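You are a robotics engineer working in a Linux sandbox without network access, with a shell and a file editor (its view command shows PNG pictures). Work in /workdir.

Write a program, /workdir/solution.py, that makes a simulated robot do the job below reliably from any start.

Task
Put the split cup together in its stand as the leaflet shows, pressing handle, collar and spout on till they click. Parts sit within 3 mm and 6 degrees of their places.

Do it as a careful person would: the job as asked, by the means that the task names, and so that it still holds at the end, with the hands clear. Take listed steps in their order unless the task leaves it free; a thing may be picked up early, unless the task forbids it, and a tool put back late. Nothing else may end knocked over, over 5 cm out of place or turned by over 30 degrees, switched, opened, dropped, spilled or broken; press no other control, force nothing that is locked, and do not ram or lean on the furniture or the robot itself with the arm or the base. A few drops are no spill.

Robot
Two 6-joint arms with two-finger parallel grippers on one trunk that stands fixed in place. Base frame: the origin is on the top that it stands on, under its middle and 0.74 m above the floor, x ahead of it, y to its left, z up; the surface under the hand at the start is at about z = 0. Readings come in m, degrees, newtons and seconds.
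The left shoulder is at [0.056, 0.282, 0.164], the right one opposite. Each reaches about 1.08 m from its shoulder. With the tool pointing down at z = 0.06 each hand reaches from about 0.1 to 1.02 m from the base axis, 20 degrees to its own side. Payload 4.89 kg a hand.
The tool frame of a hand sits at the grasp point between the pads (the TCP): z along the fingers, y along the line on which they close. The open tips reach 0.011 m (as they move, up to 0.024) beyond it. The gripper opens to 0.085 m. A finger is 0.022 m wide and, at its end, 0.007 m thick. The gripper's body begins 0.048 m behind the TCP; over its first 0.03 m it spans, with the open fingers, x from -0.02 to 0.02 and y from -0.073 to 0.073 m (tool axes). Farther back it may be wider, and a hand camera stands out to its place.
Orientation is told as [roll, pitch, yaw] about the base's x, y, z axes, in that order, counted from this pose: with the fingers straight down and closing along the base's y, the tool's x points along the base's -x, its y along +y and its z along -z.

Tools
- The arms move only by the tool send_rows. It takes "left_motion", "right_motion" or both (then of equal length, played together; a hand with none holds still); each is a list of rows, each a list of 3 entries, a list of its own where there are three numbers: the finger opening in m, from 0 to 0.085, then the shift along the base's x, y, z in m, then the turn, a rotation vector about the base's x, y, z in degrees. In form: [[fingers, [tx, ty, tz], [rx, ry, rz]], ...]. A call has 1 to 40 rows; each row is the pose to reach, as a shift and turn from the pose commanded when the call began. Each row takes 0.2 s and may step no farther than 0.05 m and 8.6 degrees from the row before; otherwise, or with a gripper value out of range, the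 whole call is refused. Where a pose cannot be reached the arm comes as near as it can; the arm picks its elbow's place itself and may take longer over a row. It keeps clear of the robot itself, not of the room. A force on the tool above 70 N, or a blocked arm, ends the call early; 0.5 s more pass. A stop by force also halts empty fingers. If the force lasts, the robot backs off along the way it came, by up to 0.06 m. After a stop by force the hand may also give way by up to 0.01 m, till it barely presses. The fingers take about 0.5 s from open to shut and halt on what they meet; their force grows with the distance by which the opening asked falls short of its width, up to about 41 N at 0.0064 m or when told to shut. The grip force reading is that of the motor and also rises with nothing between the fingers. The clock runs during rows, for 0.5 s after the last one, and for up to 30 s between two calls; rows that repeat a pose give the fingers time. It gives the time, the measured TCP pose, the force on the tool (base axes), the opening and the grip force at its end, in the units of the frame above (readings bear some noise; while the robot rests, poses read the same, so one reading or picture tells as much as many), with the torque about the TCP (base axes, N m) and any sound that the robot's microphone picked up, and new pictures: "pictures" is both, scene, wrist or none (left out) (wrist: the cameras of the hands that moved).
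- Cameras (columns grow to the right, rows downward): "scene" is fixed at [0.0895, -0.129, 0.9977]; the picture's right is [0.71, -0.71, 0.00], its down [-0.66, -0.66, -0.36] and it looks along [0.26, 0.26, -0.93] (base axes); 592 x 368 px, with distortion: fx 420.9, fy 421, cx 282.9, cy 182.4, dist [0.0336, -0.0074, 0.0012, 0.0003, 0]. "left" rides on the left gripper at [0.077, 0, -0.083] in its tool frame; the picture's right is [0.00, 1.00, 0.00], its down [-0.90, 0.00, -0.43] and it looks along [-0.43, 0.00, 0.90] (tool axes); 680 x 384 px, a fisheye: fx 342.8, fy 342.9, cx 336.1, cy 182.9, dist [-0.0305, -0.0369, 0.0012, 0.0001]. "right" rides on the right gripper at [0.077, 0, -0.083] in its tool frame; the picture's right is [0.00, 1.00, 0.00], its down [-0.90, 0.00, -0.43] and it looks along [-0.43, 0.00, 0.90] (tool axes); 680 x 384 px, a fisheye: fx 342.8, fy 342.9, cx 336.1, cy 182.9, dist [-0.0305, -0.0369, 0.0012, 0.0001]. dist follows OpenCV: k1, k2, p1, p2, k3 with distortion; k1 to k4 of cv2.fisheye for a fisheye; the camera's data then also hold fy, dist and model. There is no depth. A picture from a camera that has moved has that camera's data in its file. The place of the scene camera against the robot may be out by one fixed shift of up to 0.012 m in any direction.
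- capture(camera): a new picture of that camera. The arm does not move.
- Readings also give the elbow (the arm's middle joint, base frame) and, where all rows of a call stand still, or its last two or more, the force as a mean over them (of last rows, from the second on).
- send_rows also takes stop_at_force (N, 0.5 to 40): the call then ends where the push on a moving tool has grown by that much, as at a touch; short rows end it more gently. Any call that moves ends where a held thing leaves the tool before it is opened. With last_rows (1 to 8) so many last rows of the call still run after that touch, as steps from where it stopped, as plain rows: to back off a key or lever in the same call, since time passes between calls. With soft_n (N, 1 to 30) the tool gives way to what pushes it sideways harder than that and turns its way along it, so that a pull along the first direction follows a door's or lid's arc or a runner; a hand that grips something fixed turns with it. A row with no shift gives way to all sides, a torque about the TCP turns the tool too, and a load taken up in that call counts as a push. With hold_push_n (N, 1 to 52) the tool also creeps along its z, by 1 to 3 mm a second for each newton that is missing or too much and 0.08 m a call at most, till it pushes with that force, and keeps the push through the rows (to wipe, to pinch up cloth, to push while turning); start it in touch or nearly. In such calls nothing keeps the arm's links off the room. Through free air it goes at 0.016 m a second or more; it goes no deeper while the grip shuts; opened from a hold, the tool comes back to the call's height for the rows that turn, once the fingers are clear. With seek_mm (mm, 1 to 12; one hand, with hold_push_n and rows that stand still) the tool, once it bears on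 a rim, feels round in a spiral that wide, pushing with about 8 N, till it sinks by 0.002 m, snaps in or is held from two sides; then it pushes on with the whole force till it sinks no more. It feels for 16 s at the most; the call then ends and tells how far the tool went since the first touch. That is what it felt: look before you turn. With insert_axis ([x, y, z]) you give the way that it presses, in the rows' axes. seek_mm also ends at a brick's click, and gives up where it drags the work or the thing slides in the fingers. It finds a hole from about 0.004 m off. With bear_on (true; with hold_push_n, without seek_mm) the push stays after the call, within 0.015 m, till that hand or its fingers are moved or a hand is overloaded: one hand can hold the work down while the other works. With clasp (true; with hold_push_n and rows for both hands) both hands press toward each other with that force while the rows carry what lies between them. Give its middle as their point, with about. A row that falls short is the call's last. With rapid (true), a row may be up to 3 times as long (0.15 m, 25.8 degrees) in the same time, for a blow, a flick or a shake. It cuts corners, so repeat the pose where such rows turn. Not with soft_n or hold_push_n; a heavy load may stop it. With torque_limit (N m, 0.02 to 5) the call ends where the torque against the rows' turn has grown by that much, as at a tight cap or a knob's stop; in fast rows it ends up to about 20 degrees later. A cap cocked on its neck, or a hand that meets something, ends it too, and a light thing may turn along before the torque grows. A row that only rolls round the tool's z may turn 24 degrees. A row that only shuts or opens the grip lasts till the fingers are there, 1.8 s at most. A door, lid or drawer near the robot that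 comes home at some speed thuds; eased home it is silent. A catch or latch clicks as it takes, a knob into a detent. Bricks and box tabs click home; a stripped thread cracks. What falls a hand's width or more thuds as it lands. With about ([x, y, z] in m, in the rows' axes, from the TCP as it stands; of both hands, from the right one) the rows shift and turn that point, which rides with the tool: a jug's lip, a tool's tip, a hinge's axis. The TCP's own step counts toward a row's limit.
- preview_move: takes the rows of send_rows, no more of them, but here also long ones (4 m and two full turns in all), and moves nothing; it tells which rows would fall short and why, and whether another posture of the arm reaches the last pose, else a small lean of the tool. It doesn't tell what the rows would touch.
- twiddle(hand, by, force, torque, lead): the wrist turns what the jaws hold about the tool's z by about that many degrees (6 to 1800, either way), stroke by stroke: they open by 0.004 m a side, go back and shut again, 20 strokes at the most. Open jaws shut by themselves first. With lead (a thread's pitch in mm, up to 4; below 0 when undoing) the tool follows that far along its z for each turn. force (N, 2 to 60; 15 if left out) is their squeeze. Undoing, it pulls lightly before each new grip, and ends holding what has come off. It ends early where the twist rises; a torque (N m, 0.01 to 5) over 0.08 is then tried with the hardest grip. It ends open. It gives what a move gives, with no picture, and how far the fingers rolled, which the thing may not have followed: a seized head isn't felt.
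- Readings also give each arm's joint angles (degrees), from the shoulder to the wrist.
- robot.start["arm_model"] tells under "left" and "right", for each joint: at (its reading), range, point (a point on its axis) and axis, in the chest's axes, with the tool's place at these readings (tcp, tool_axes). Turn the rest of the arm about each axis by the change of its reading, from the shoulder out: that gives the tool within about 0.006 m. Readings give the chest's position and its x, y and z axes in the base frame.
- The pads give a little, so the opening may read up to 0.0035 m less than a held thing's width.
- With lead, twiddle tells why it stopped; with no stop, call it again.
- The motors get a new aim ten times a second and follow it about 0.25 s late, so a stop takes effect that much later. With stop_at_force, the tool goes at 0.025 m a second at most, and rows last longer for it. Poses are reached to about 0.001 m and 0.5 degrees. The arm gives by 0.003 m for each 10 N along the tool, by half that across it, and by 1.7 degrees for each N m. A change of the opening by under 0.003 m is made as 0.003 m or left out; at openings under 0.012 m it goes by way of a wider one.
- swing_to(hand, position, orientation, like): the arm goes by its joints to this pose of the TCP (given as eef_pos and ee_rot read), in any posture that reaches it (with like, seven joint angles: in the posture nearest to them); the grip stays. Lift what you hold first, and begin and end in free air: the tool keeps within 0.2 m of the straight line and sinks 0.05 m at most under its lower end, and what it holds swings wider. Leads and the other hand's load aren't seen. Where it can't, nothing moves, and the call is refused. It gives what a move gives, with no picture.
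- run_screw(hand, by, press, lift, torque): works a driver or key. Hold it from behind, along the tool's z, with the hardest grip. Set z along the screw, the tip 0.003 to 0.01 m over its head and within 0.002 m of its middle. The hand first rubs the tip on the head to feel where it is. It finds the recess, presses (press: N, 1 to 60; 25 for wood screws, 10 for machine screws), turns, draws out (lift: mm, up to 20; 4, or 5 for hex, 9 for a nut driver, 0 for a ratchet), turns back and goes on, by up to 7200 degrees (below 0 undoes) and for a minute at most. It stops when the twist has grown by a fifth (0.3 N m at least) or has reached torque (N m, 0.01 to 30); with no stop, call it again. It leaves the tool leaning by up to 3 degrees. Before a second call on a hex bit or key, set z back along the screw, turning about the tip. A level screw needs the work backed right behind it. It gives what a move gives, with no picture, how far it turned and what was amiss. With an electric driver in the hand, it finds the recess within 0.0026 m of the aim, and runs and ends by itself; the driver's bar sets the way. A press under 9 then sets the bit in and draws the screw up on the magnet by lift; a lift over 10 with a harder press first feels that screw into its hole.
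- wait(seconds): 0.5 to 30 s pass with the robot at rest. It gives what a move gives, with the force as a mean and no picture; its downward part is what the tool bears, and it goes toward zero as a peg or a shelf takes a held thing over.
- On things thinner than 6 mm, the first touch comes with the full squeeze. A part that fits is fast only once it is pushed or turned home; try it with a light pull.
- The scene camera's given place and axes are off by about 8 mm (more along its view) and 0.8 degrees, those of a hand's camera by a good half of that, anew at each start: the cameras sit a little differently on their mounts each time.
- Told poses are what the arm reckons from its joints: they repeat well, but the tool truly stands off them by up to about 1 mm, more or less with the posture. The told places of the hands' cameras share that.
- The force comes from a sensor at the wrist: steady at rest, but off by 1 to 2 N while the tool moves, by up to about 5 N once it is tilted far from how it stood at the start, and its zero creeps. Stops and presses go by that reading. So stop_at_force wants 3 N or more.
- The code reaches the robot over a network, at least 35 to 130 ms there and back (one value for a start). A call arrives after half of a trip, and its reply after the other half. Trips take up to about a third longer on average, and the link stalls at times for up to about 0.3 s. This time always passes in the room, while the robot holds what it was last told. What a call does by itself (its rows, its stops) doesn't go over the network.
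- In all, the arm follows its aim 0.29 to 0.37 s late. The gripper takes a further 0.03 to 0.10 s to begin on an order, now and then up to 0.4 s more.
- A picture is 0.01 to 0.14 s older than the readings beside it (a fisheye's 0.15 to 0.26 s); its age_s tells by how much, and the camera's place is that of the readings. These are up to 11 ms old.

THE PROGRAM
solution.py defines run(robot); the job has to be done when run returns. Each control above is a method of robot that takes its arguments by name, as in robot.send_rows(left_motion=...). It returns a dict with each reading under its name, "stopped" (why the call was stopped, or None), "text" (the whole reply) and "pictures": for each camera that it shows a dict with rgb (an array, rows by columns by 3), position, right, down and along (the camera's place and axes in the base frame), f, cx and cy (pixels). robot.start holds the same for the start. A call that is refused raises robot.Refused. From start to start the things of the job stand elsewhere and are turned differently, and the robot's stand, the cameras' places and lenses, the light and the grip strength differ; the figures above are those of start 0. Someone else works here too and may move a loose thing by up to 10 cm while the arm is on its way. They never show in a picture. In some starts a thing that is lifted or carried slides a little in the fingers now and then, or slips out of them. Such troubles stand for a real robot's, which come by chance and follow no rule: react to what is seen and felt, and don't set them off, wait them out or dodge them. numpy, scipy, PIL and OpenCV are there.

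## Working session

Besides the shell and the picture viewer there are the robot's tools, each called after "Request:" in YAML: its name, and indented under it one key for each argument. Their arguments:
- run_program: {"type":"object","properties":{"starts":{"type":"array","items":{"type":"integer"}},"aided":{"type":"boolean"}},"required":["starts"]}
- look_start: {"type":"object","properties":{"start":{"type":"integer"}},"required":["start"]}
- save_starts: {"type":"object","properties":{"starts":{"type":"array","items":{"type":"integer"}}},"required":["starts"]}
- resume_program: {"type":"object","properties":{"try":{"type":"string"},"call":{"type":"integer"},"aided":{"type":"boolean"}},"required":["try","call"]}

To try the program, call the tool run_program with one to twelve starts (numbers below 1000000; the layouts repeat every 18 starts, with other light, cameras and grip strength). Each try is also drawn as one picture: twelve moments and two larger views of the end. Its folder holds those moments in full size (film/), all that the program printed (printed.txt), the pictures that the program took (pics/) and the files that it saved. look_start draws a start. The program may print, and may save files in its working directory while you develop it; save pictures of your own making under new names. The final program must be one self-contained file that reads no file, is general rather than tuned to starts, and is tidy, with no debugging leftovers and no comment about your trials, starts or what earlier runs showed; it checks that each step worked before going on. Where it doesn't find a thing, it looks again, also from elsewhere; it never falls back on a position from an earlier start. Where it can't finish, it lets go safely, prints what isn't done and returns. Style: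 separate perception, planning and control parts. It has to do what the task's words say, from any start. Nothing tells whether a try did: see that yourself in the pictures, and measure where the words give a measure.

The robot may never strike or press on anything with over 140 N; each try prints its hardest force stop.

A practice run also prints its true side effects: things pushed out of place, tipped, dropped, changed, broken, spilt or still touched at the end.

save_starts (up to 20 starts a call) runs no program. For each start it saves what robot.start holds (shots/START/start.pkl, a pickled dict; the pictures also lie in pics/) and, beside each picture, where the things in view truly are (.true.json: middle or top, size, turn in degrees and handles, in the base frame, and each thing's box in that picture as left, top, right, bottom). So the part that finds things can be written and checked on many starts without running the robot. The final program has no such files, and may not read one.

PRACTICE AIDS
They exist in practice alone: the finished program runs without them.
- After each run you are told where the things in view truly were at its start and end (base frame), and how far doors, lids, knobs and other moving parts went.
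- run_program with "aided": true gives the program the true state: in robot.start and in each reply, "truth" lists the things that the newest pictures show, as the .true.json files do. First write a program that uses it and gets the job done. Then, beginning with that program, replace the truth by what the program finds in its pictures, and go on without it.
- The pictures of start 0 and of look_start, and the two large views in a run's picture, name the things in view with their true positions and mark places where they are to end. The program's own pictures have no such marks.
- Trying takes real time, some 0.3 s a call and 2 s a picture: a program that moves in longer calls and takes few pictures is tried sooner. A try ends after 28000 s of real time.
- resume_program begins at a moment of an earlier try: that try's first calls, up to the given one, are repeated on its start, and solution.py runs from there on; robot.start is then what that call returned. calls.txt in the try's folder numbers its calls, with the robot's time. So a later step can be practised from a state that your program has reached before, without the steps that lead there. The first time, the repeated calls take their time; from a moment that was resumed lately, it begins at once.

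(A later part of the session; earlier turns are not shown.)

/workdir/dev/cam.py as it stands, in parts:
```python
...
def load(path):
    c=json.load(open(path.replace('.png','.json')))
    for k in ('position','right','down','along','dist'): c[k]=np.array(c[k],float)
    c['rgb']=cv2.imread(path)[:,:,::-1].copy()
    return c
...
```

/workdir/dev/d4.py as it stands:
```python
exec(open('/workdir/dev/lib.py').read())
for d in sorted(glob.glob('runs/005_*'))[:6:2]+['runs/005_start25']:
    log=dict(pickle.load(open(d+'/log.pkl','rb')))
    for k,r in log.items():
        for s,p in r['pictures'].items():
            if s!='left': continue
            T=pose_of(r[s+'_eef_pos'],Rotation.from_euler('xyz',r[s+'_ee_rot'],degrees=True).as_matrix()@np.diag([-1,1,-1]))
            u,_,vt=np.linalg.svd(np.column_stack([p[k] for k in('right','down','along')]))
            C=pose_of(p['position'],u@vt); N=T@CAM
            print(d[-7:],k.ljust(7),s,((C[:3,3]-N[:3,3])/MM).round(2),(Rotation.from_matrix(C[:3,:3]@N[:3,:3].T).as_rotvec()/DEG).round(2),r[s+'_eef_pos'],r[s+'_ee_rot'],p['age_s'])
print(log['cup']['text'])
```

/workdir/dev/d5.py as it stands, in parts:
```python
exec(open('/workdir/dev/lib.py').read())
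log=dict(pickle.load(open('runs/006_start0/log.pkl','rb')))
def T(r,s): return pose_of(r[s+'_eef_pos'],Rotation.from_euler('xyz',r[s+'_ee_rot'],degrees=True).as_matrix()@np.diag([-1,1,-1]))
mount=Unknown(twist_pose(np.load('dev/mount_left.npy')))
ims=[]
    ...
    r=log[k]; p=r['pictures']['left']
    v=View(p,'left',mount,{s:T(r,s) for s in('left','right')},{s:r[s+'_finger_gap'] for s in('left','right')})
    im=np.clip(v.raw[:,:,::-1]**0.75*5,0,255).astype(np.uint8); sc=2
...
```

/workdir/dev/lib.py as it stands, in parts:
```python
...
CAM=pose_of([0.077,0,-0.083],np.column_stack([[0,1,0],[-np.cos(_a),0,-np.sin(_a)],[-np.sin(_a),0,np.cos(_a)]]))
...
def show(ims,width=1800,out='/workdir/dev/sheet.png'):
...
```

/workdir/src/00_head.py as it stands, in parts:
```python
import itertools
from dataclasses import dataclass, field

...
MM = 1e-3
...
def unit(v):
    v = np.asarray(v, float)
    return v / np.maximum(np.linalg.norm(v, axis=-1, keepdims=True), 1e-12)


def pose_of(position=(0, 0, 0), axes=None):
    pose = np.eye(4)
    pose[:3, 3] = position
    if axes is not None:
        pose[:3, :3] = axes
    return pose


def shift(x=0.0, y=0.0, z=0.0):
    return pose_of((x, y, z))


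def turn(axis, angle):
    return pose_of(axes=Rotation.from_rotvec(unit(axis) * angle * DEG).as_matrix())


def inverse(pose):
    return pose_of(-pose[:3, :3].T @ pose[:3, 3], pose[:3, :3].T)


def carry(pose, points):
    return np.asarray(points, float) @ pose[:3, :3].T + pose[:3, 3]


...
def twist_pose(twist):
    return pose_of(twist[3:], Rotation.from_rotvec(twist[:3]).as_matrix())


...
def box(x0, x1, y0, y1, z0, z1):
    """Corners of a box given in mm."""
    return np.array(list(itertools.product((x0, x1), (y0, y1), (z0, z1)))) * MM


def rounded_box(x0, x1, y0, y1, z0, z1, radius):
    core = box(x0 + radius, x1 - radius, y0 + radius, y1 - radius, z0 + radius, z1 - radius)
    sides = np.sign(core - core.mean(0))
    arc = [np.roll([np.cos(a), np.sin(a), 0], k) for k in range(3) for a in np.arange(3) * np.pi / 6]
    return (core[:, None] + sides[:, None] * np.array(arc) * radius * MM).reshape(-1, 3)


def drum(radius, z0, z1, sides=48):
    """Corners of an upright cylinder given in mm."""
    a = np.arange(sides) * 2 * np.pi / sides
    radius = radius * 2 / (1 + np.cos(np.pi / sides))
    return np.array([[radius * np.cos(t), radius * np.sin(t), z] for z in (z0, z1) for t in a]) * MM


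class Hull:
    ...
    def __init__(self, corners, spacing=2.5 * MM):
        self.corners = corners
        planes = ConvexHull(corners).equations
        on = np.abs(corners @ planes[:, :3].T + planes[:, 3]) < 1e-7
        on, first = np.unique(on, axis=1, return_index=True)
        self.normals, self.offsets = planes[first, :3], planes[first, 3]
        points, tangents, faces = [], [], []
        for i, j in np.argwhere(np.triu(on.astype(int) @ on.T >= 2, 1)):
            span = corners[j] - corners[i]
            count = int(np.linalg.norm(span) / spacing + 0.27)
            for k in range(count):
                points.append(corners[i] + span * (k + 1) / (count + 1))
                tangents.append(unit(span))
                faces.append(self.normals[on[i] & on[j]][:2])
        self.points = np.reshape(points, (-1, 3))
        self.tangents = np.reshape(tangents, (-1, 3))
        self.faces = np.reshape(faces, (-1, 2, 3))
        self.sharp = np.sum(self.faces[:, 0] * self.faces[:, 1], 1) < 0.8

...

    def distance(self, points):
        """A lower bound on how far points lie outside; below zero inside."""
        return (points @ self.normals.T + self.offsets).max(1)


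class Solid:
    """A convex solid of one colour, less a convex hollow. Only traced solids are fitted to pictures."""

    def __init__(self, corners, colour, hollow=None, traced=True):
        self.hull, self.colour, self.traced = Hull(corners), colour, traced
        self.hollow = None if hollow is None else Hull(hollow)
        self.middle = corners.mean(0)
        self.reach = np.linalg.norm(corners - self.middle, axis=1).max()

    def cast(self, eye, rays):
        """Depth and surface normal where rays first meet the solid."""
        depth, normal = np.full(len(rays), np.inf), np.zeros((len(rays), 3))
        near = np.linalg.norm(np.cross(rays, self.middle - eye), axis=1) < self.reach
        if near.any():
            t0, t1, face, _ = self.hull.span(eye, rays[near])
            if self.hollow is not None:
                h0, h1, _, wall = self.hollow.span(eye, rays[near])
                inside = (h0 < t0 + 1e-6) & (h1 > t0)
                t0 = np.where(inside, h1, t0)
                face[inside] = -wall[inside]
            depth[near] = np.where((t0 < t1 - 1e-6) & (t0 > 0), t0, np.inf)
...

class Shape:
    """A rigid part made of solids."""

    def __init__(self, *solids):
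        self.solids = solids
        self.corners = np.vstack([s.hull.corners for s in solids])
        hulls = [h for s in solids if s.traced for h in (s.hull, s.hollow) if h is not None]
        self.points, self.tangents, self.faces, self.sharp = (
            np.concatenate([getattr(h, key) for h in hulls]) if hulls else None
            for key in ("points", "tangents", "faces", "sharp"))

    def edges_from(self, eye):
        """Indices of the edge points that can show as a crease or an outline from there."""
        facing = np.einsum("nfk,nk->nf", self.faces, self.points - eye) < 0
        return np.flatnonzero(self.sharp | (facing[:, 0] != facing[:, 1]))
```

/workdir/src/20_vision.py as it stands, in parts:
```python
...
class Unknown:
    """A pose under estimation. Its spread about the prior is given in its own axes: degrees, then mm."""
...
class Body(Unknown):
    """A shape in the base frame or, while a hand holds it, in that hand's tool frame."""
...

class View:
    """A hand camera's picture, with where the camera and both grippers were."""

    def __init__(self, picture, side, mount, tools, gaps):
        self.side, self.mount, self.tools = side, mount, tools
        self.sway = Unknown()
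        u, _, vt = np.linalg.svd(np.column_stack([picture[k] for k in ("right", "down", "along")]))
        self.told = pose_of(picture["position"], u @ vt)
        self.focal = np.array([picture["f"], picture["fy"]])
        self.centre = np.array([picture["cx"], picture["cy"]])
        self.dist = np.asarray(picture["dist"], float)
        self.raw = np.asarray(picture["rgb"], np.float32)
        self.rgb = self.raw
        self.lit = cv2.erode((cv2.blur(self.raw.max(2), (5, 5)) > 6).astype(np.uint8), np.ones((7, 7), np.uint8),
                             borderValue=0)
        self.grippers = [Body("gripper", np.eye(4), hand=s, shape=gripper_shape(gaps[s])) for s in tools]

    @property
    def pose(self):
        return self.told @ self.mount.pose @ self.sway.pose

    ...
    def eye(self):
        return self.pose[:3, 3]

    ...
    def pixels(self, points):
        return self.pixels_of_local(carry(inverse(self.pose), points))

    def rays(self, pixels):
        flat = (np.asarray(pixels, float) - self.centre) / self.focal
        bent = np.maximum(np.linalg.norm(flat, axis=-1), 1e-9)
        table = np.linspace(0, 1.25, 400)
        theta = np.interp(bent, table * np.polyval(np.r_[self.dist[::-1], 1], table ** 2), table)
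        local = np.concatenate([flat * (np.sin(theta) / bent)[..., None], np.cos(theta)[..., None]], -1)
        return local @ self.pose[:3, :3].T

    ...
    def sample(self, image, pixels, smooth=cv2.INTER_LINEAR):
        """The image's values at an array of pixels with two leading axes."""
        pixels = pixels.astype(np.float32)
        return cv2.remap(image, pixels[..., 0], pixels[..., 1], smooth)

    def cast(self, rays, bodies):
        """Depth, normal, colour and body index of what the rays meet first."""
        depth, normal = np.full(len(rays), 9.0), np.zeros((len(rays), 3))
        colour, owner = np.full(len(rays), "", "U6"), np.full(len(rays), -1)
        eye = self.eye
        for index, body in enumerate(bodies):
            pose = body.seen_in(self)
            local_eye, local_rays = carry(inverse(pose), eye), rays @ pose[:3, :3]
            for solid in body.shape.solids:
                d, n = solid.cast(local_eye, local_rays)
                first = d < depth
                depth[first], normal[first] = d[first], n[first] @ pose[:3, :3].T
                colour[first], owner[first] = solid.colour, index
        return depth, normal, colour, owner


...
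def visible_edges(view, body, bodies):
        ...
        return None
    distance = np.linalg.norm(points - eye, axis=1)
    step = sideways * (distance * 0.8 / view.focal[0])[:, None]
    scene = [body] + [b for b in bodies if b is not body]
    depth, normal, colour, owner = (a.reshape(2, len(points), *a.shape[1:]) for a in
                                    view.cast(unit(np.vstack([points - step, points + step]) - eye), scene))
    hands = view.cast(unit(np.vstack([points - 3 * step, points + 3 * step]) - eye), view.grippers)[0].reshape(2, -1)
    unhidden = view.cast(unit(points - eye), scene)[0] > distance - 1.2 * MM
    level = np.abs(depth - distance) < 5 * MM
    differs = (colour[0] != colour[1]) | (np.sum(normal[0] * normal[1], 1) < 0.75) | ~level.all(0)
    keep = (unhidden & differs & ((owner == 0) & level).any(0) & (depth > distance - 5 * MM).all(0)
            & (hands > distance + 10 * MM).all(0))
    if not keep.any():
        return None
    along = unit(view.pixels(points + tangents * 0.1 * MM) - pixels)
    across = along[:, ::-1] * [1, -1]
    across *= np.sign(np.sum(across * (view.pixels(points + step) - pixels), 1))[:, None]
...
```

View /workdir/dev/sheet.png

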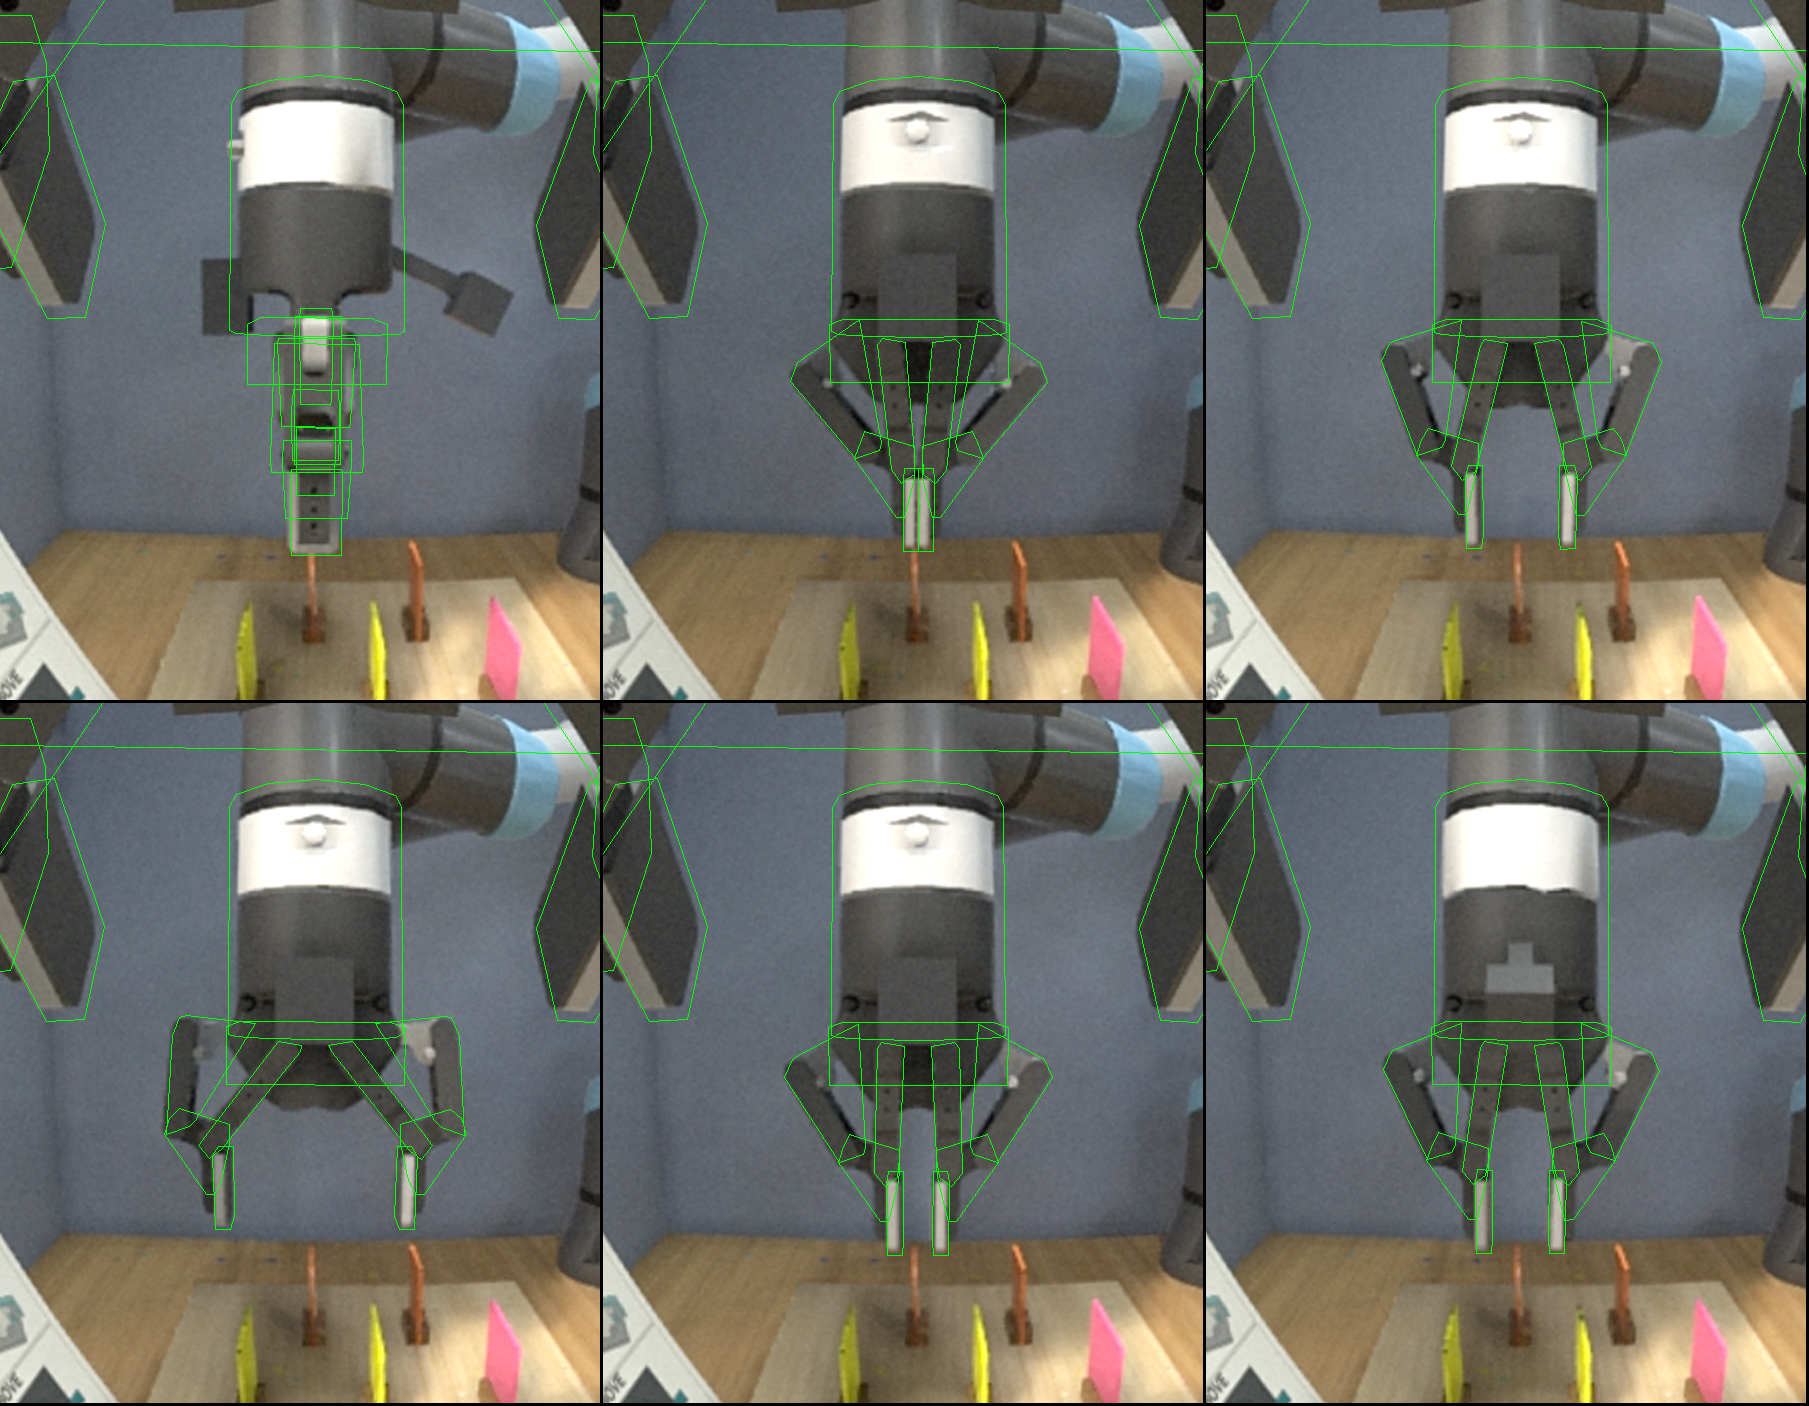

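```bash
cd /workdir; cat > dev/d6.py <<'E'
exec(open('/workdir/dev/lib.py').read())
log=dict(pickle.load(open('runs/006_start0/log.pkl','rb')))
def T(r,s): return pose_of(r[s+'_eef_pos'],Rotation.from_euler('xyz',r[s+'_ee_rot'],degrees=True).as_matrix()@np.diag([-1,1,-1]))
mount=Unknown(twist_pose(np.load('dev/mount_left.npy')))
ims=[]
for k,ax in (('a',0),('d',1)):
    r=log[k]; p=r['pictures']['left']
    v=View(p,'left',mount,{s:T(r,s) for s in('left','right')},{s:r[s+'_finger_gap'] for s in('left','right')})
    u=np.arange(-100,100,0.25); w=np.arange(-170,30,0.25); U,W=np.meshgrid(u,w); P=np.zeros(U.shape+(3,)); P[...,ax]=U; P[...,2]=W
    im=v.sample(v.raw,v.pixels(carry(T(r,'right'),P*MM)),cv2.INTER_CUBIC); im=np.clip(np.maximum(im,0)[:,:,::-1]**0.75*5.5,0,255).astype(np.uint8).copy()
    for t in range(-100,100,20):
        cv2.line(im,((t+100)*4,0),((t+100)*4,800),(0,200,0),1); cv2.putText(im,str(t),((t+100)*4+2,12),0,0.4,(0,255,255))
    for t in range(-160,30,20):
        cv2.line(im,(0,(t+170)*4),(800,(t+170)*4),(0,200,0),1); cv2.putText(im,str(t),(2,(t+170)*4-2),0,0.4,(0,255,255))
    ims.append(im)
show(ims)
E
python3 dev/d6.py; python3 dev/d4.py | cut -c1-120 | head -24
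```

```text
start19 start   left [ 0.7   0.96 -0.1 ] [ 0.07  0.07 -0.09] [0.5713, 0.2568, 0.3003] [-0.1, 0.0, 0.0] 0.206
start19 over1   left [ 0.74  1.06 -0.05] [ 0.12  0.1  -0.11] [0.3638, 0.2401, 0.322] [-0.1, 25.3, 0.0] 0.185
start19 cup     left [ 0.74  0.84 -0.31] [ 0.08  0.04 -0.04] [0.2946, 0.222, 0.1873] [-0.1, 40.4, -0.2] 0.195
start19 handle  left [0.64 1.09 0.02] [ 0.05  0.02 -0.09] [0.317, 0.3083, 0.1595] [-0.3, 50.6, -20.3] 0.205
start19 stand   left [ 0.66  1.16 -0.  ] [ 0.06  0.08 -0.08] [0.3764, 0.0598, 0.1552] [-0.1, 25.4, 0.0] 0.184
start19 lid     left [ 0.82  0.9  -0.15] [ 0.1   0.09 -0.1 ] [0.4664, 0.0603, 0.1398] [-0.2, 10.6, -0.1] 0.194
start21 start   left [-0.4  1.2 -0.1] [ 0.01 -0.05 -0.12] [0.5372, 0.1625, 0.2845] [0.0, 0.0, 0.0] 0.225
start21 over1   left [-0.33  1.27  0.04] [-0.   -0.   -0.18] [0.3634, 0.2399, 0.3223] [-0.2, 25.5, 0.1] 0.23
start21 cup     left [-0.26  0.91 -0.2 ] [ 0.03 -0.01 -0.22] [0.2544, 0.2149, 0.1838] [0.2, 40.3, 0.2] 0.225
start21 handle  left [-0.2   0.83  0.02] [ 0.06 -0.01 -0.18] [0.4032, 0.3597, 0.159] [0.1, 50.6, -19.9] 0.24
start21 stand   left [-0.34  1.14 -0.  ] [-0.02  0.   -0.11] [0.3768, 0.0098, 0.155] [0.1, 25.4, 0.0] 0.242
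start21 lid     left [-0.52  1.1  -0.14] [-0.02 -0.03 -0.14] [0.4664, 0.0103, 0.1401] [0.2, 10.5, 0.1] 0.239
start24 start   left [-0.6  0.8 -0.2] [-0.07 -0.06  0.07] [0.6367, 0.3252, 0.3245] [0.0, 0.0, 0.0] 0.204
start24 over1   left [-0.94  0.9  -0.2 ] [-0.03 -0.09  0.05] [0.364, 0.2398, 0.322] [0.0, 25.4, 0.0] 0.191
start24 cup     left [-1.06  0.75 -0.51] [-0.02 -0.07  0.09] [0.3251, 0.259, 0.1871] [-0.1, 40.4, -0.1] 0.203
start24 handle  left [-0.83  0.86 -0.51] [-0.04 -0.09  0.11] [0.292, 0.1134, 0.1595] [-0.2, 50.5, -20.3] 0.201
start24 stand   left [-0.93  0.71 -0.36] [-0.06 -0.06  0.07] [0.3772, 0.0602, 0.1549] [-0.3, 25.5, -0.1] 0.18
start24 lid     left [-0.95  0.74 -0.24] [-0.05 -0.05  0.04] [0.4668, 0.0605, 0.1402] [0.1, 10.4, -0.1] 0.202
start25 start   left [-1.1   0.43 -0.7 ] [-0.09  0.04 -0.02] [0.5556, 0.0805, 0.2505] [0.0, 0.0, 0.1] 0.179
start25 over1   left [-1.45  0.38 -0.2 ] [-0.06  0.08  0.03] [0.3638, 0.2393, 0.3222] [-0.1, 25.4, -0.3] 0.183
start25 cup     left [-1.15  0.34  0.47] [-0.04  0.    0.01] [0.2498, 0.1587, 0.187] [-0.3, 40.6, -0.3] 0.198
start25 handle  left [-1.06  1.14  0.96] [-0.    0.04 -0.1 ] [0.383, 0.1793, 0.1593] [-0.2, 50.4, -20.1] 0.17
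start25 stand   left [-1.3   0.44  0.06] [-0.06  0.02 -0.02] [0.3268, -0.0401, 0.1554] [0.1, 25.8, 0.0] 0.184
start25 lid     left [-1.18  0.28 -0.75] [-0.1   0.04  0.01] [0.4167, -0.0406, 0.14] [0.2, 10.6, -0.1] 0.189
```

View /workdir/dev/sheet.png

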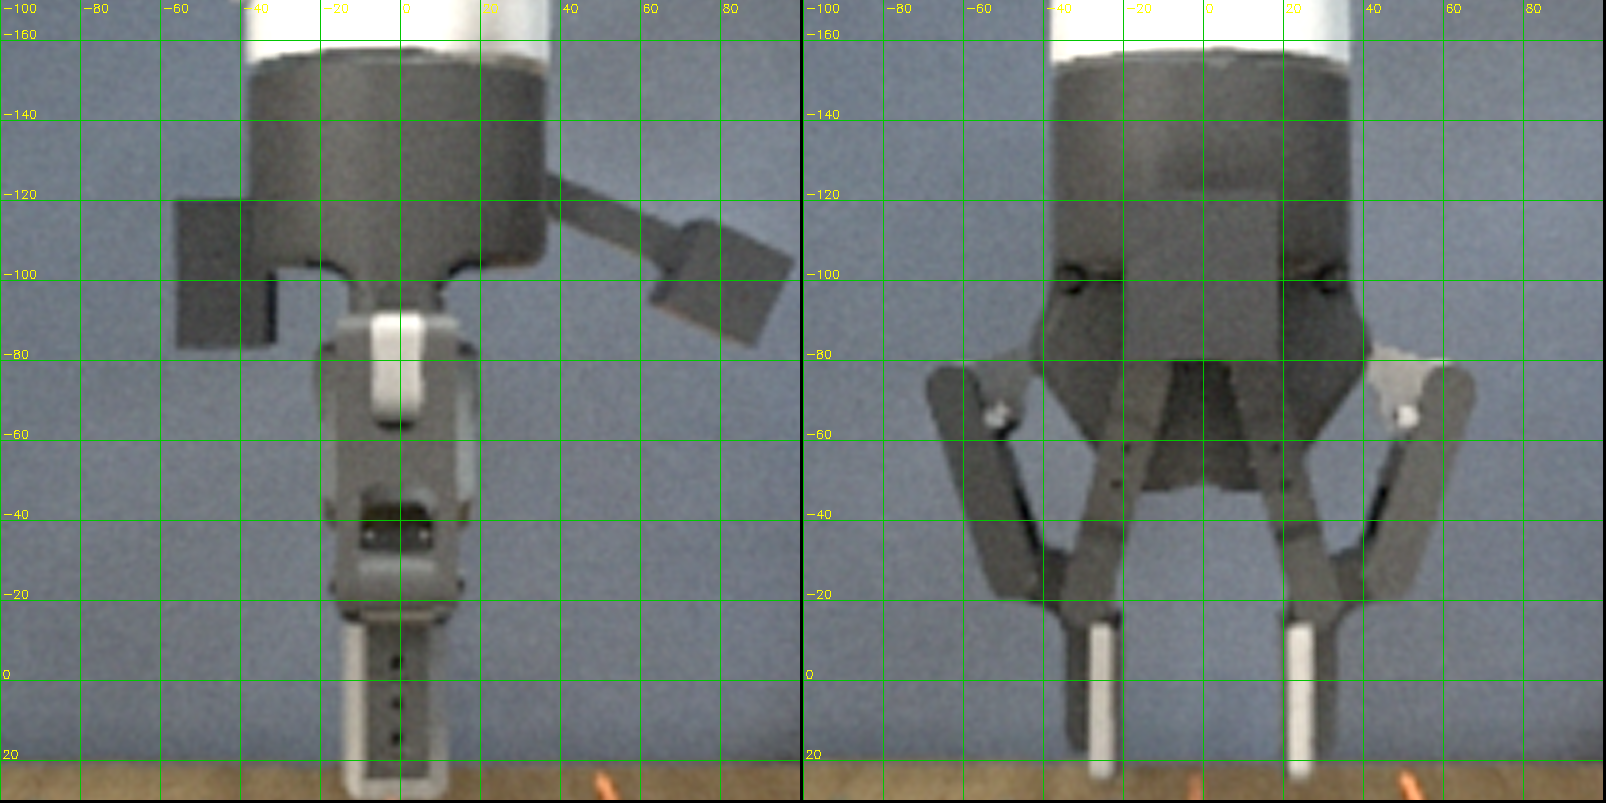

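```bash
cd /workdir; cat > dev/d7.py <<'E'
exec(open('/workdir/dev/lib.py').read())
log=dict(pickle.load(open('runs/006_start0/log.pkl','rb')))
def T(r,s): return pose_of(r[s+'_eef_pos'],Rotation.from_euler('xyz',r[s+'_ee_rot'],degrees=True).as_matrix()@np.diag([-1,1,-1]))
def fk(m,q):
    P=np.eye(4)
    for a,p,x,q0 in zip(m['axis'],m['point'],q,m['at']):
        if np.any(a): P=P@pose_of(p)@turn(a,x-q0)@pose_of(-np.array(p))
    return shift(z=0.164)@P@pose_of(m['tcp'],np.array(m['tool_axes']).T)
for d in ['runs/006_start0','runs/005_start25']:
  log=dict(pickle.load(open(d+'/log.pkl','rb')))
  for k,r in log.items():
    for s,p in r['pictures'].items():
        if s=='scene': continue
        u,_,vt=np.linalg.svd(np.column_stack([p[k] for k in('right','down','along')]))
        C=pose_of(p['position'],u@vt)@inverse(CAM); N=T(r,s); F=fk(log['start']['arm_model'][s],r[s+'_joint angles'])
        print(k.ljust(6),s.ljust(5),'cam-eef',((C[:3,3]-N[:3,3])/MM).round(2),(Rotation.from_matrix(C[:3,:3]@N[:3,:3].T).as_rotvec()/DEG).round(2),' fk-eef',((F[:3,3]-N[:3,3])/MM).round(2),(Rotation.from_matrix(F[:3,:3]@N[:3,:3].T).as_rotvec()/DEG).round(2))
E
python3 dev/d7.py
```

```text
start  right cam-eef [ 0.64  0.1  -0.17] [-0.05 -0.02  0.06]  fk-eef [-0.42  0.24  0.12] [-0.   0.   0.1]
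start  left  cam-eef [1.24 0.2  0.13] [-0.07 -0.02  0.  ]  fk-eef [-0.34 -0.08  0.38] [-0.01  0.   -0.1 ]
a      left  cam-eef [ 1.34 -0.04  0.34] [-0.04 -0.01 -0.01]  fk-eef [0.12 0.17 0.23] [-0.02  0.02 -0.02]
b      left  cam-eef [ 1.23 -0.05  0.32] [-0.02 -0.02 -0.01]  fk-eef [0.12 0.17 0.23] [-0.02  0.02 -0.02]
c      left  cam-eef [ 1.23 -0.05  0.32] [-0.02 -0.02 -0.01]  fk-eef [0.12 0.17 0.23] [-0.02  0.02 -0.02]
d      left  cam-eef [ 1.23 -0.05  0.32] [-0.02 -0.02 -0.01]  fk-eef [0.12 0.17 0.23] [-0.02  0.02 -0.02]
e      left  cam-eef [ 1.23 -0.05  0.32] [-0.02 -0.02 -0.01]  fk-eef [0.12 0.17 0.23] [-0.02  0.02 -0.02]
f      left  cam-eef [ 1.23 -0.05  0.32] [-0.02 -0.02 -0.01]  fk-eef [0.12 0.17 0.23] [-0.02  0.02 -0.02]
g      left  cam-eef [ 1.22 -0.05  0.32] [-0.02 -0.02 -0.01]  fk-eef [0.12 0.17 0.23] [-0.02  0.02 -0.02]
start  right cam-eef [ 0.59  0.05 -0.2 ] [-0.05  0.08  0.02]  fk-eef [-0.22  0.1  -0.78] [0.02 0.1  0.1 ]
start  left  cam-eef [-1.15  0.27 -0.75] [-0.09  0.04 -0.02]  fk-eef [ 0.25  0.21 -0.27] [-0. -0.  0.]
over1  left  cam-eef [-1.59  0.27 -0.25] [-0.06  0.08  0.03]  fk-eef [ 0.1  -0.09 -0.38] [-0.04  0.04  0.12]
cup    left  cam-eef [-1.16  0.26  0.47] [-0.04  0.    0.01]  fk-eef [-0.14  0.28  0.11] [ 0.01 -0.01  0.06]
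handle left  cam-eef [-1.14  1.16  0.98] [-0.    0.04 -0.1 ]  fk-eef [ 0.18  0.34 -0.14] [ 0.02  0.   -0.06]
stand  left  cam-eef [-1.33  0.32  0.05] [-0.06  0.02 -0.02]  fk-eef [-0.01  0.13  0.28] [ 0.03 -0.05 -0.03]
lid    left  cam-eef [-1.24  0.12 -0.79] [-0.1   0.04  0.01]  fk-eef [0.14 0.37 0.05] [-0.01  0.01  0.09]
over2  right cam-eef [ 0.41  0.09 -0.04] [-0.01  0.04 -0.02]  fk-eef [-0.16 -0.01 -0.28] [ 0.05  0.09 -0.05]
div    right cam-eef [ 0.5   0.29 -0.06] [0.01 0.06 0.  ]  fk-eef [0.22 0.02 0.  ] [ 0.05 -0.01  0.06]
```

```bash
cd /workdir
python3 - <<'E'
import re
s=open('/workdir/src/00_head.py').read()
s=s.replace('''    def distance(self, points):
        """A lower bound on how far points lie outside; below zero inside."""
        return (points @ self.normals.T + self.offsets).max(1)
''','''    def distance(self, points):
        """About how far points lie outside; below zero inside."""
        nearest, first = points, None
        for _ in range(3):
            beyond = nearest @ self.normals.T + self.offsets
            face, most = beyond.argmax(1), beyond.max(1)
            nearest = nearest - np.maximum(most, 0)[:, None] * self.normals[face]
            first = most if first is None else first
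        return np.where(first > 0, np.linalg.norm(points - nearest, axis=1), first)
''')
s=s.replace('''        self.reach = np.linalg.norm(corners - self.middle, axis=1).max()

''','''        self.reach = np.linalg.norm(corners - self.middle, axis=1).max()
        self.low, self.high = corners.min(0), corners.max(0)
        if hollow is not None:
            outer, inner = (np.column_stack([h.normals, h.offsets]) for h in (self.hull, self.hollow))
            self.walls = inner[np.abs(inner[:, None] - outer).max(2).min(1) > 1e-6]

    def distance(self, points):
        distance = self.hull.distance(points)
        if self.hollow is None:
            return distance
        return np.maximum(distance, -(points @ self.walls[:, :3].T + self.walls[:, 3]).max(1))

''')
s=s[:s.index('class Shape:')]+'''class Shape:
    """A rigid part made of solids."""

    def __init__(self, *solids):
        self.solids = solids
        self.corners = np.vstack([s.hull.corners for s in solids])
        self.low, self.high = self.corners.min(0), self.corners.max(0)
        self.middle = (self.low + self.high) / 2
        hulls = [h for s in solids if s.traced for h in (s.hull, s.hollow) if h is not None]
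        self.points, self.tangents, self.faces, self.sharp = (
            np.concatenate([getattr(h, key) for h in hulls]) if hulls else None
            for key in ("points", "tangents", "faces", "sharp"))

    @functools.cached_property
    def skin(self):
        """Points spread over the edges, at most one in each 3 mm cell."""
        points = np.vstack([self.corners, *[h.points for s in self.solids for h in (s.hull, s.hollow) if h is not None]])
        return points[np.unique(np.round(points / (3 * MM)), axis=0, return_index=True)[1]]

    def edges_from(self, eye):
        """Indices of the edge points that can show as a crease or an outline from there."""
        facing = np.einsum("nfk,nk->nf", self.faces, self.points - eye) < 0
        return np.flatnonzero(self.sharp | (facing[:, 0] != facing[:, 1]))

    def clearance(self, points, radii, horizon):
        """The least distance from balls at these points, if it is under the horizon."""
        least = horizon
        for box_only in ([self], self.solids):
            for item in box_only:
                near = np.maximum(item.low - points, points - item.high).max(1) < radii + least
                if item is self:
                    points, radii = points[near], radii[near]
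                    if not len(points):
                        return least
                elif near.any():
                    least = min(least, (item.distance(points[near]) - radii[near]).min())
        return least
'''
s=s.replace('''        least = horizon
        for box_only in ([self], self.solids):
            for item in box_only:
                near = np.maximum(item.low - points, points - item.high).max(1) < radii + least
                if item is self:
                    points, radii = points[near], radii[near]
                    if not len(points):
                        return least
                elif near.any():
                    least = min(least, (item.distance(points[near]) - radii[near]).min())
        return least
''','''        near = np.maximum(self.low - points, points - self.high).max(1) < radii + horizon
        points, radii, least = points[near], radii[near], horizon
        for solid in self.solids if len(points) else ():
            near = np.maximum(solid.low - points, points - solid.high).max(1) < radii + least
            if near.any():
                least = min(least, (solid.distance(points[near]) - radii[near]).min())
        return least
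''')
s=s.replace('import itertools\n','import functools\nimport itertools\n')
s=s.replace('''        points, tangents, faces = [], [], []
        for i, j in np.argwhere(np.triu(on.astype(int) @ on.T >= 2, 1)):
            span = corners[j] - corners[i]
            count = int(np.linalg.norm(span) / spacing + 0.27)
            for k in range(count):
                points.append(corners[i] + span * (k + 1) / (count + 1))
                tangents.append(unit(span))
                faces.append(self.normals[on[i] & on[j]][:2])
        self.points = np.reshape(points, (-1, 3))
        self.tangents = np.reshape(tangents, (-1, 3))
        self.faces = np.reshape(faces, (-1, 2, 3))
''','''        i, j = np.nonzero(np.triu(on.astype(int) @ on.T >= 2, 1))
        spans = corners[j] - corners[i]
        counts = (np.linalg.norm(spans, axis=1) / spacing + 0.27).astype(int)
        edge = np.repeat(np.arange(len(i)), counts)
        rank = np.arange(len(edge)) - (np.cumsum(counts) - counts)[edge]
        self.points = corners[i][edge] + spans[edge] * ((rank + 1) / (counts[edge] + 1))[:, None]
        self.tangents = unit(spans)[edge]
        self.faces = self.normals[np.argsort(~(on[i] & on[j]), axis=1)[:, :2]][edge]
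''')
open('/workdir/src/00_head.py','w').write(s)
E
cat > src/10_shapes.py <<'E'


# ======================================================================================
# The kit and the gripper. Each part's frame has z up as it is when assembled; the x of
# stand and cup points to the handle. Numbers are in mm.
# ======================================================================================

def spun(corners, angle):
    return carry(turn(Z, angle), corners)


def trough(back, tip, floor):
    """The spout's tapered, rising channel, by its half widths and its floor's height at the back."""
    return np.array([[x, side * half, z + rise] for x, half, rise in ((14.7, back, 0), (-33.1, tip, 4.05))
                     for side in (-1, 1) for z in (floor, 65.6)]) * MM


def ribs():
    return [Solid(spun(box(inner, np.sqrt(41.5 ** 2 - y ** 2), y - 1, y + 1, 3, 77), angle), "white", traced=False)
            for groove, inner in ((0, 33.5), (13, 30.5), (-13, 30.5), (26, 22), (-26, 22))
            for y in (groove - 3.1, groove + 3.1) for angle in (0, 180)]


def divider(length, colour):
    return Shape(Solid(box(-length / 2, length / 2, -1.5, 1.5, 0, 75), colour))


SHAPES = {
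    "stand": Shape(
        Solid(rounded_box(-80, 80, -65, 65, -14, 0, 4), "grey"),
        *[Solid(spun(box(44, 52, -13, 13, 0, 20), a), "grey", traced=False) for a in (45, 135, 225, 315)],
        *[Solid(box(48, 66, y - 2.5, y + 2.5, 0, 14), "teal") for y in (-6, 6)]),
    "cup": Shape(
        Solid(drum(43.2, 0, 80), "white", drum(40, 3, 80)),
        Solid(box(48, 64, -10, 10, 32, 60), "white", box(50.3, 61.9, -8, 8, 35, 60)),
        Solid(box(-64, -48, -8, 8, 32, 60), "white", box(-61.9, -50.3, -6, 6, 35, 60)),
        *[Solid(spun(box(42, 48, -4, 4, 32, 60), a), "white", traced=False) for a in (0, 180)],
        Solid(box(43, 63, -3, 3, 0.5, 32), "teal"),
        *ribs()),
    "long divider": divider(78, "pink"),
    "medium divider": divider(73, "lime"),
    "short divider": divider(56, "orange"),
    "handle": Shape(
        Solid(rounded_box(-11, 52, -9, 9, 24, 34, 2.2), "teal"),
        Solid(rounded_box(37.2, 51.7, -8.6, 8.6, -21.7, 26, 3.5), "teal"),
        Solid(box(-4.6, 4.6, -6.4, 6.4, 0.3, 24), "teal")),
    "collar": Shape(
        Solid(drum(47.8, 8, 16), "teal", drum(34.7, 8, 16)),
        Solid(drum(47.8, 0, 8), "teal", drum(43.8, 0, 8))),
    "spout": Shape(
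        Solid(trough(18.9, 9, 52.5), "teal", trough(15.9, 6, 55.5)),
        Solid(box(-7, 7, -7.85, 7.85, 24, 54), "teal"),
        Solid(box(-4.6, 4.6, -4.6, 4.6, 0, 24), "teal")),
    "lid": Shape(
        Solid(drum(39.1, 7, 10), "white"),
        Solid(drum(34, 0, 7), "white", traced=False),
        Solid(drum(8.8, 10, 24.4, 20), "grey"),
        Solid(drum(11.7, 24.4, 31.5, 24), "grey")),
}

BOARD_THICKNESS, STAND_HEIGHT = 9 * MM, 14 * MM
RACKS = ((200, -59), (200, 31), (200, 121), (330, -14), (330, 76))

# The board with its holders, in the frame of the stand that is fixed on it.
SHAPES["board"] = Shape(
    Solid(box(-440, 440, -140, 200, -23, -14), "wood", traced=False),
    *[Solid(box(x - 16, x + 16, y - 7, y + 7, -14, 6), "wood", box(x - 16, x + 16, y - 2.2, y + 2.2, -14, 6), False)
      for x, y in RACKS],
    Solid(box(-309, -291, 96, 114, -14, 42), "wood", box(-305.5, -294.5, 99.5, 110.5, 18, 42), False),
    Solid(box(-330, -310, -61, -39, -14, 42), "wood", traced=False),
    Solid(drum(38, -14, -6, 24) + [0, 140 * MM, 0], "wood", drum(35, -14, -6, 24) + [0, 140 * MM, 0], False))

# What bounds the working space round the board: the table, the leaflet and two walls.
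SHAPES["room"] = Shape(*[Solid(corners, "room", traced=False) for corners in (
    box(-900, 900, -600, 600, -60, -23),
    np.array([[x, y, z] for x in (-240, 240) for y, z in ((205, -23), (400, 250), (430, 250), (430, -23))]) * MM,
    box(-900, 900, 425, 500, -23, 1200),
    box(630, 700, -400, 500, -23, 1200))])


def fingertip(gap):
    """How far the tips reach beyond the TCP at this opening."""
    return np.sqrt(0.0575 ** 2 - (gap / 2 - 0.0057) ** 2) - 0.033


@functools.lru_cache(maxsize=None)
def gripper_at(millimetres):
    h, tip = millimetres / 2, fingertip(millimetres * MM) / MM
    swing = np.arctan2(37, 44) - np.arcsin((h - 5.7) / 57.5) - 0.12
    crank_y, crank_z = 30.6 + 31.7 * np.cos(swing), -83.5 + 31.7 * np.sin(swing)
    links = (
        [(11, h, tip), (11, h + 7.5, tip), (11, h + 7.5, tip - 38), (11, h, tip - 38)],
        [(7.5, h + 7, tip - 5), (7.5, h + 13, tip - 6), (13.5, h + 31, tip - 45), (13.5, h + 28, tip - 55),
         (13.5, h + 2, tip - 49), (13.5, h + 2, tip - 39)],
        [(19.5, h + 2, tip - 43), (19.5, h + 8, tip - 38.5), (19.5, h + 13, tip - 45), (19.5, 19, -82), (19.5, 7, -80)],
        [(14, h + 19, tip - 52), (14, h + 31, tip - 46), (14, crank_y + 7, crank_z + 2), (14, crank_y + 3, crank_z - 7),
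         (14, 30, -90), (14, crank_y - 6, crank_z)])
    pieces = [np.array(link) * MM * [1, side, 1] for link in links for side in (-1, 1)]
    pieces = [np.vstack([piece, piece * [-1, 1, 1]]) for piece in pieces]
    pieces += [box(-15, 15, -25, 25, -105, -48), box(-15, 15, -43, 43, -105, -70), drum(38, -160, -103, 12),
               box(-57, -30, -18, 18, -121, -82), box(62, 99, -14, 14, -116, -81), box(36, 66, -6, 6, -127, -103)]
    return Shape(*[Solid(corners, "black", traced=False) for corners in pieces])


def gripper_shape(gap):
    """The gripper with its camera, in its tool frame."""
    return gripper_at(int(np.clip(round(gap / MM), 0, 85)))
E
python3 - <<'E'
s=open('/workdir/src/20_vision.py').read()
s=s.replace('''    def __init__(self, picture, side, mount, tools, gaps):
        self.side, self.mount, self.tools = side, mount, tools
        self.sway = Unknown()
        u, _, vt = np.linalg.svd(np.column_stack([picture[k] for k in ("right", "down", "along")]))
        self.told = pose_of(picture["position"], u @ vt)
''','''    def __init__(self, picture, side, mount, tools, gaps):
        self.side, self.mount, self.tools = side, mount, tools
        self.sway = Unknown()
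''')
s=s.replace("return self.told @ self.mount.pose @ self.sway.pose","return self.tools[self.side] @ self.mount.pose @ self.sway.pose")
s=s.replace('''class View:
''','''def told_camera(picture):
    u, _, vt = np.linalg.svd(np.column_stack([picture[k] for k in ("right", "down", "along")]))
    return pose_of(picture["position"], u @ vt)


class View:
''')
s=s.replace("level = np.abs(depth - distance) < 5 * MM","level = np.abs(depth - distance) < 10 * MM")
s=s.replace('''        self.grippers = [Body("gripper", np.eye(4), hand=s, shape=gripper_shape(gaps[s])) for s in tools]
''','''        self.grippers = [Body("gripper", np.eye(4), hand=s, shape=gripper_shape(gaps[s])) for s in tools]
''')
s=s.replace('''            for solid in body.shape.solids:
                d, n = solid.cast(local_eye, local_rays)''','''            for solid in body.shape.solids:
                if solid.reach > np.linalg.norm(solid.middle - local_eye) and body.kind == "gripper" and body.hand == self.side and solid.middle[2] < -0.09:
                    continue
                d, n = solid.cast(local_eye, local_rays)''') if False else s
open('/workdir/src/20_vision.py','w').write(s)
E
cat >> dev/lib.py <<'E'
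def Tool(r,s): return pose_of(r[s+'_eef_pos'],Rotation.from_euler('xyz',r[s+'_ee_rot'],degrees=True).as_matrix()@np.diag([-1,1,-1]))
def logviews(d):
    log=dict(pickle.load(open(d+'/log.pkl','rb'))); st=log['start']; V={}
    mounts={s:Unknown(inverse(Tool(st,s))@told_camera(st['pictures'][s])) for s in('left','right')}
    for k,r in log.items():
        for s,p in r['pictures'].items():
            if s=='scene': continue
            v=View(p,s,mounts[s],{h:Tool(r,h) for h in mounts},{h:r[h+'_finger_gap'] for h in mounts}); v.name=k+s[0]; V[v.name]=v
    return log,mounts,V
E
cat > dev/d8.py <<'E'
exec(open('/workdir/dev/lib.py').read())
import time
for d in sorted(glob.glob('runs/005_*')):
    log,mounts,V=logviews(d); T=log['start']['truth']; N={t['name']:t for t in T}
    sp=np.array(N['cup spout']['centre']); st=pose_of([sp[0]-0.105,sp[1]-0.31,0.023])@turn(Z,-90)
    B=[Body('stand',st),Body('board',st)]
    for t in T:
        c=np.array(t['centre']); n=t['name']
        if 'divider' in n: B.append(Body(n,pose_of(c-[0,0,0.0375])@turn(Z,-90)))
        if n=='cup collar': B.append(Body('collar',pose_of(c-[0,0,0.008])))
        if n=='split cup': B.append(Body('cup',pose_of(c-[0,0,0.04])@turn(Z,t['yaw'])))
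        if n=='dust lid': B.append(Body('lid',pose_of(c-[0,0,0.016])))
    for k in ('over1l','standl','lidl','over2r','divr'):
        v=V[k]; u,w=np.meshgrid(np.arange(0,680,3),np.arange(0,384,3)); px=np.stack([u,w],-1)
        dep,nrm,col,own=v.cast(v.rays(px.reshape(-1,2)),B+v.grippers); col=col.reshape(u.shape); rgb=v.raw[w,u]; L=np.log(rgb+6)
        lit=v.lit[w,u]>0; out=[]
        al=np.median(L[lit&(col!='black')],0)
        wood=np.median(L[(col=='wood')&lit],0)
        out.append('wood %.2f %.2f %.2f all %.2f %.2f %.2f|'%(wood[0]-wood[1],wood[2]-wood[1],wood[1],al[0]-al[1]-wood[0]+wood[1],al[2]-al[1]-wood[2]+wood[1],al[1]-wood[1]))
        for c in ('white','grey','teal','pink','lime','orange'):
            m=cv2.erode(((col==c)&lit).astype(np.uint8),np.ones((3,3)))>0
            if m.sum()>4:
                x=np.median(L[m]-L[m][:,1:2],0)-wood+wood[1]; out.append('%s %.2f %.2f %.2f'%(c[:2],x[0],x[2],np.median(L[m][:,1])-wood[1]))
        if k in('over1l','divr'): print(d[-2:],k.ljust(6),' '.join(out))
E
python3 dev/d8.py
```

```text
19 over1l wood 0.13 -0.28 5.01 all 0.02 -0.02 -0.10| wh -0.12 0.23 -0.13 gr -0.16 0.30 -0.49 te -0.82 0.32 -0.15 li -0.10 -1.16 -0.11
19 divr   wood 0.14 -0.31 5.13 all 0.01 0.04 -0.21| wh -0.04 0.15 -0.04 gr -0.15 0.31 -0.38 te -0.89 0.25 -0.55 pi 0.25 0.43 -0.03 li -0.09 -1.76 -0.18 or 0.58 -0.53 -1.00
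20 over1l wood 0.19 -0.31 5.10 all 0.00 -0.02 -0.19| wh -0.10 0.19 -0.07 gr -0.12 0.30 -0.55 te -0.83 0.26 -0.03 li -0.11 -1.09 -0.35
20 divr   wood 0.18 -0.26 4.74 all -0.04 0.01 -0.13| wh -0.15 0.24 0.50 gr -0.15 0.28 -0.19 te -0.86 0.22 0.45 li -0.15 -1.90 -0.04 or 0.54 -0.51 -0.85
21 over1l wood 0.13 -0.27 5.16 all 0.03 -0.01 -0.10| wh -0.11 0.22 -0.30 gr -0.14 0.30 -0.62 te -0.87 0.32 -0.21 li -0.08 -1.07 -0.11
21 divr   wood 0.15 -0.28 5.18 all 0.02 0.03 -0.21| wh -0.15 0.28 0.38 gr -0.15 0.30 -0.28 te -0.60 0.17 -0.73 li -0.06 -1.47 -0.17 or 0.58 -0.51 -0.88
22 over1l wood 0.11 -0.18 4.99 all 0.01 -0.02 -0.10| wh -0.12 0.22 -0.12 gr -0.16 0.30 -0.50 te -0.83 0.31 -0.22 pi 0.48 0.14 -0.76 li -0.08 -0.88 -0.15
22 divr   wood 0.18 -0.21 5.19 all 0.00 0.06 -0.25| wh -0.04 0.07 -0.19 gr -0.16 0.29 -0.36 te -0.39 0.13 -0.69 pi 0.10 0.04 -0.13 li -0.06 -1.27 -0.34 or 0.51 -0.38 -1.13
24 over1l wood 0.18 -0.31 4.98 all 0.03 -0.03 -0.10| wh -0.13 0.24 0.04 gr -0.15 0.31 -0.48 te -0.77 0.32 -0.43 li -0.09 -1.19 -0.15
24 divr   wood 0.14 -0.27 4.96 all 0.00 0.04 -0.22| wh -0.04 0.10 -0.07 gr -0.15 0.30 -0.35 te -0.62 0.19 -0.71 pi 0.06 0.13 -0.75 li -0.10 -1.67 -0.24 or 0.61 -0.59 -1.04
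25 over1l wood 0.11 -0.21 4.89 all -0.01 -0.02 -0.03| wh -0.11 0.21 -0.05 gr -0.16 0.31 -0.64 te -0.52 0.25 -0.20
25 divr   wood 0.11 -0.19 4.83 all -0.02 0.03 -0.16| wh -0.13 0.22 0.45 gr -0.15 0.29 -0.17 te -0.44 0.21 0.16 pi 0.66 0.62 -0.47 li -0.10 -1.36 -0.17 or 0.55 -0.45 -0.96
26 over1l wood 0.13 -0.26 5.21 all 0.03 -0.03 -0.10| wh -0.11 0.21 -0.18 gr -0.15 0.30 -0.49 te -0.85 0.31 -0.25 li -0.09 -1.04 -0.17
26 divr   wood 0.18 -0.30 5.04 all 0.00 0.07 -0.23| wh -0.15 0.25 0.40 gr -0.14 0.29 -0.36 te -0.92 0.30 -0.07 pi 0.03 0.05 -0.05 li -0.07 -1.33 -0.29 or 0.60 -0.58 -1.15
28 over1l wood 0.14 -0.23 5.06 all 0.03 -0.03 -0.10| wh -0.12 0.23 -0.09 gr -0.15 0.32 -0.56 te -0.94 0.32 -0.35 li -0.08 -0.92 -0.06
28 divr   wood 0.11 -0.21 5.11 all -0.01 0.05 -0.21| wh -0.14 0.22 0.44 gr -0.15 0.29 -0.28 te -0.90 0.28 -0.16 li -0.09 -1.36 -0.21 or 0.57 -0.49 -0.94
29 over1l wood 0.10 -0.30 5.05 all -0.01 -0.01 -0.05| wh -0.12 0.23 -0.07 gr -0.15 0.30 -0.52 te -0.80 0.32 -0.12 pi 0.48 0.23 -0.67 li -0.07 -0.98 -0.17
29 divr   wood 0.16 -0.27 5.08 all -0.02 0.04 -0.18| wh -0.13 0.23 0.39 gr -0.16 0.31 -0.25 te -0.74 0.29 -0.45 li -0.10 -1.65 -0.16 or 0.59 -0.54 -0.95
31 over1l wood 0.18 -0.27 5.14 all -0.01 -0.04 -0.04| wh -0.11 0.20 -0.02 gr -0.15 0.29 -0.48 te -0.57 0.29 0.06 pi 0.50 0.30 -0.69 li -0.08 -0.93 -0.14
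31 divr   wood 0.14 -0.26 5.14 all -0.02 0.03 -0.19| wh -0.14 0.23 0.30 gr -0.15 0.30 -0.37 te -0.68 0.24 -0.51 pi 0.04 0.02 -0.51 li -0.12 -1.80 -0.14 or 0.51 -0.37 -0.77
33 over1l wood 0.15 -0.32 4.76 all -0.01 0.00 -0.05| wh -0.10 0.20 -0.03 gr -0.16 0.30 -0.53 te -0.93 0.32 -0.25 pi 0.02 0.01 -0.28 li -0.06 -0.61 -0.26
33 divr   wood 0.11 -0.27 4.90 all -0.01 0.03 -0.18| wh -0.07 0.10 0.34 gr -0.16 0.29 -0.33 te -0.71 0.24 -0.38 li -0.11 -1.72 -0.12 or 0.54 -0.42 -0.84
35 over1l wood 0.20 -0.31 4.86 all 0.01 0.01 -0.03| wh -0.12 0.23 -0.10 gr -0.16 0.31 -0.64 te -0.94 0.33 -0.27 li -0.11 -1.37 -0.19
35 divr   wood 0.22 -0.34 4.86 all -0.01 0.05 -0.19| wh -0.12 0.21 0.48 gr -0.16 0.31 -0.30 te -0.60 0.30 -0.56 pi 0.27 0.05 -0.79 li -0.10 -1.75 -0.13 or 0.58 -0.54 -0.89
```

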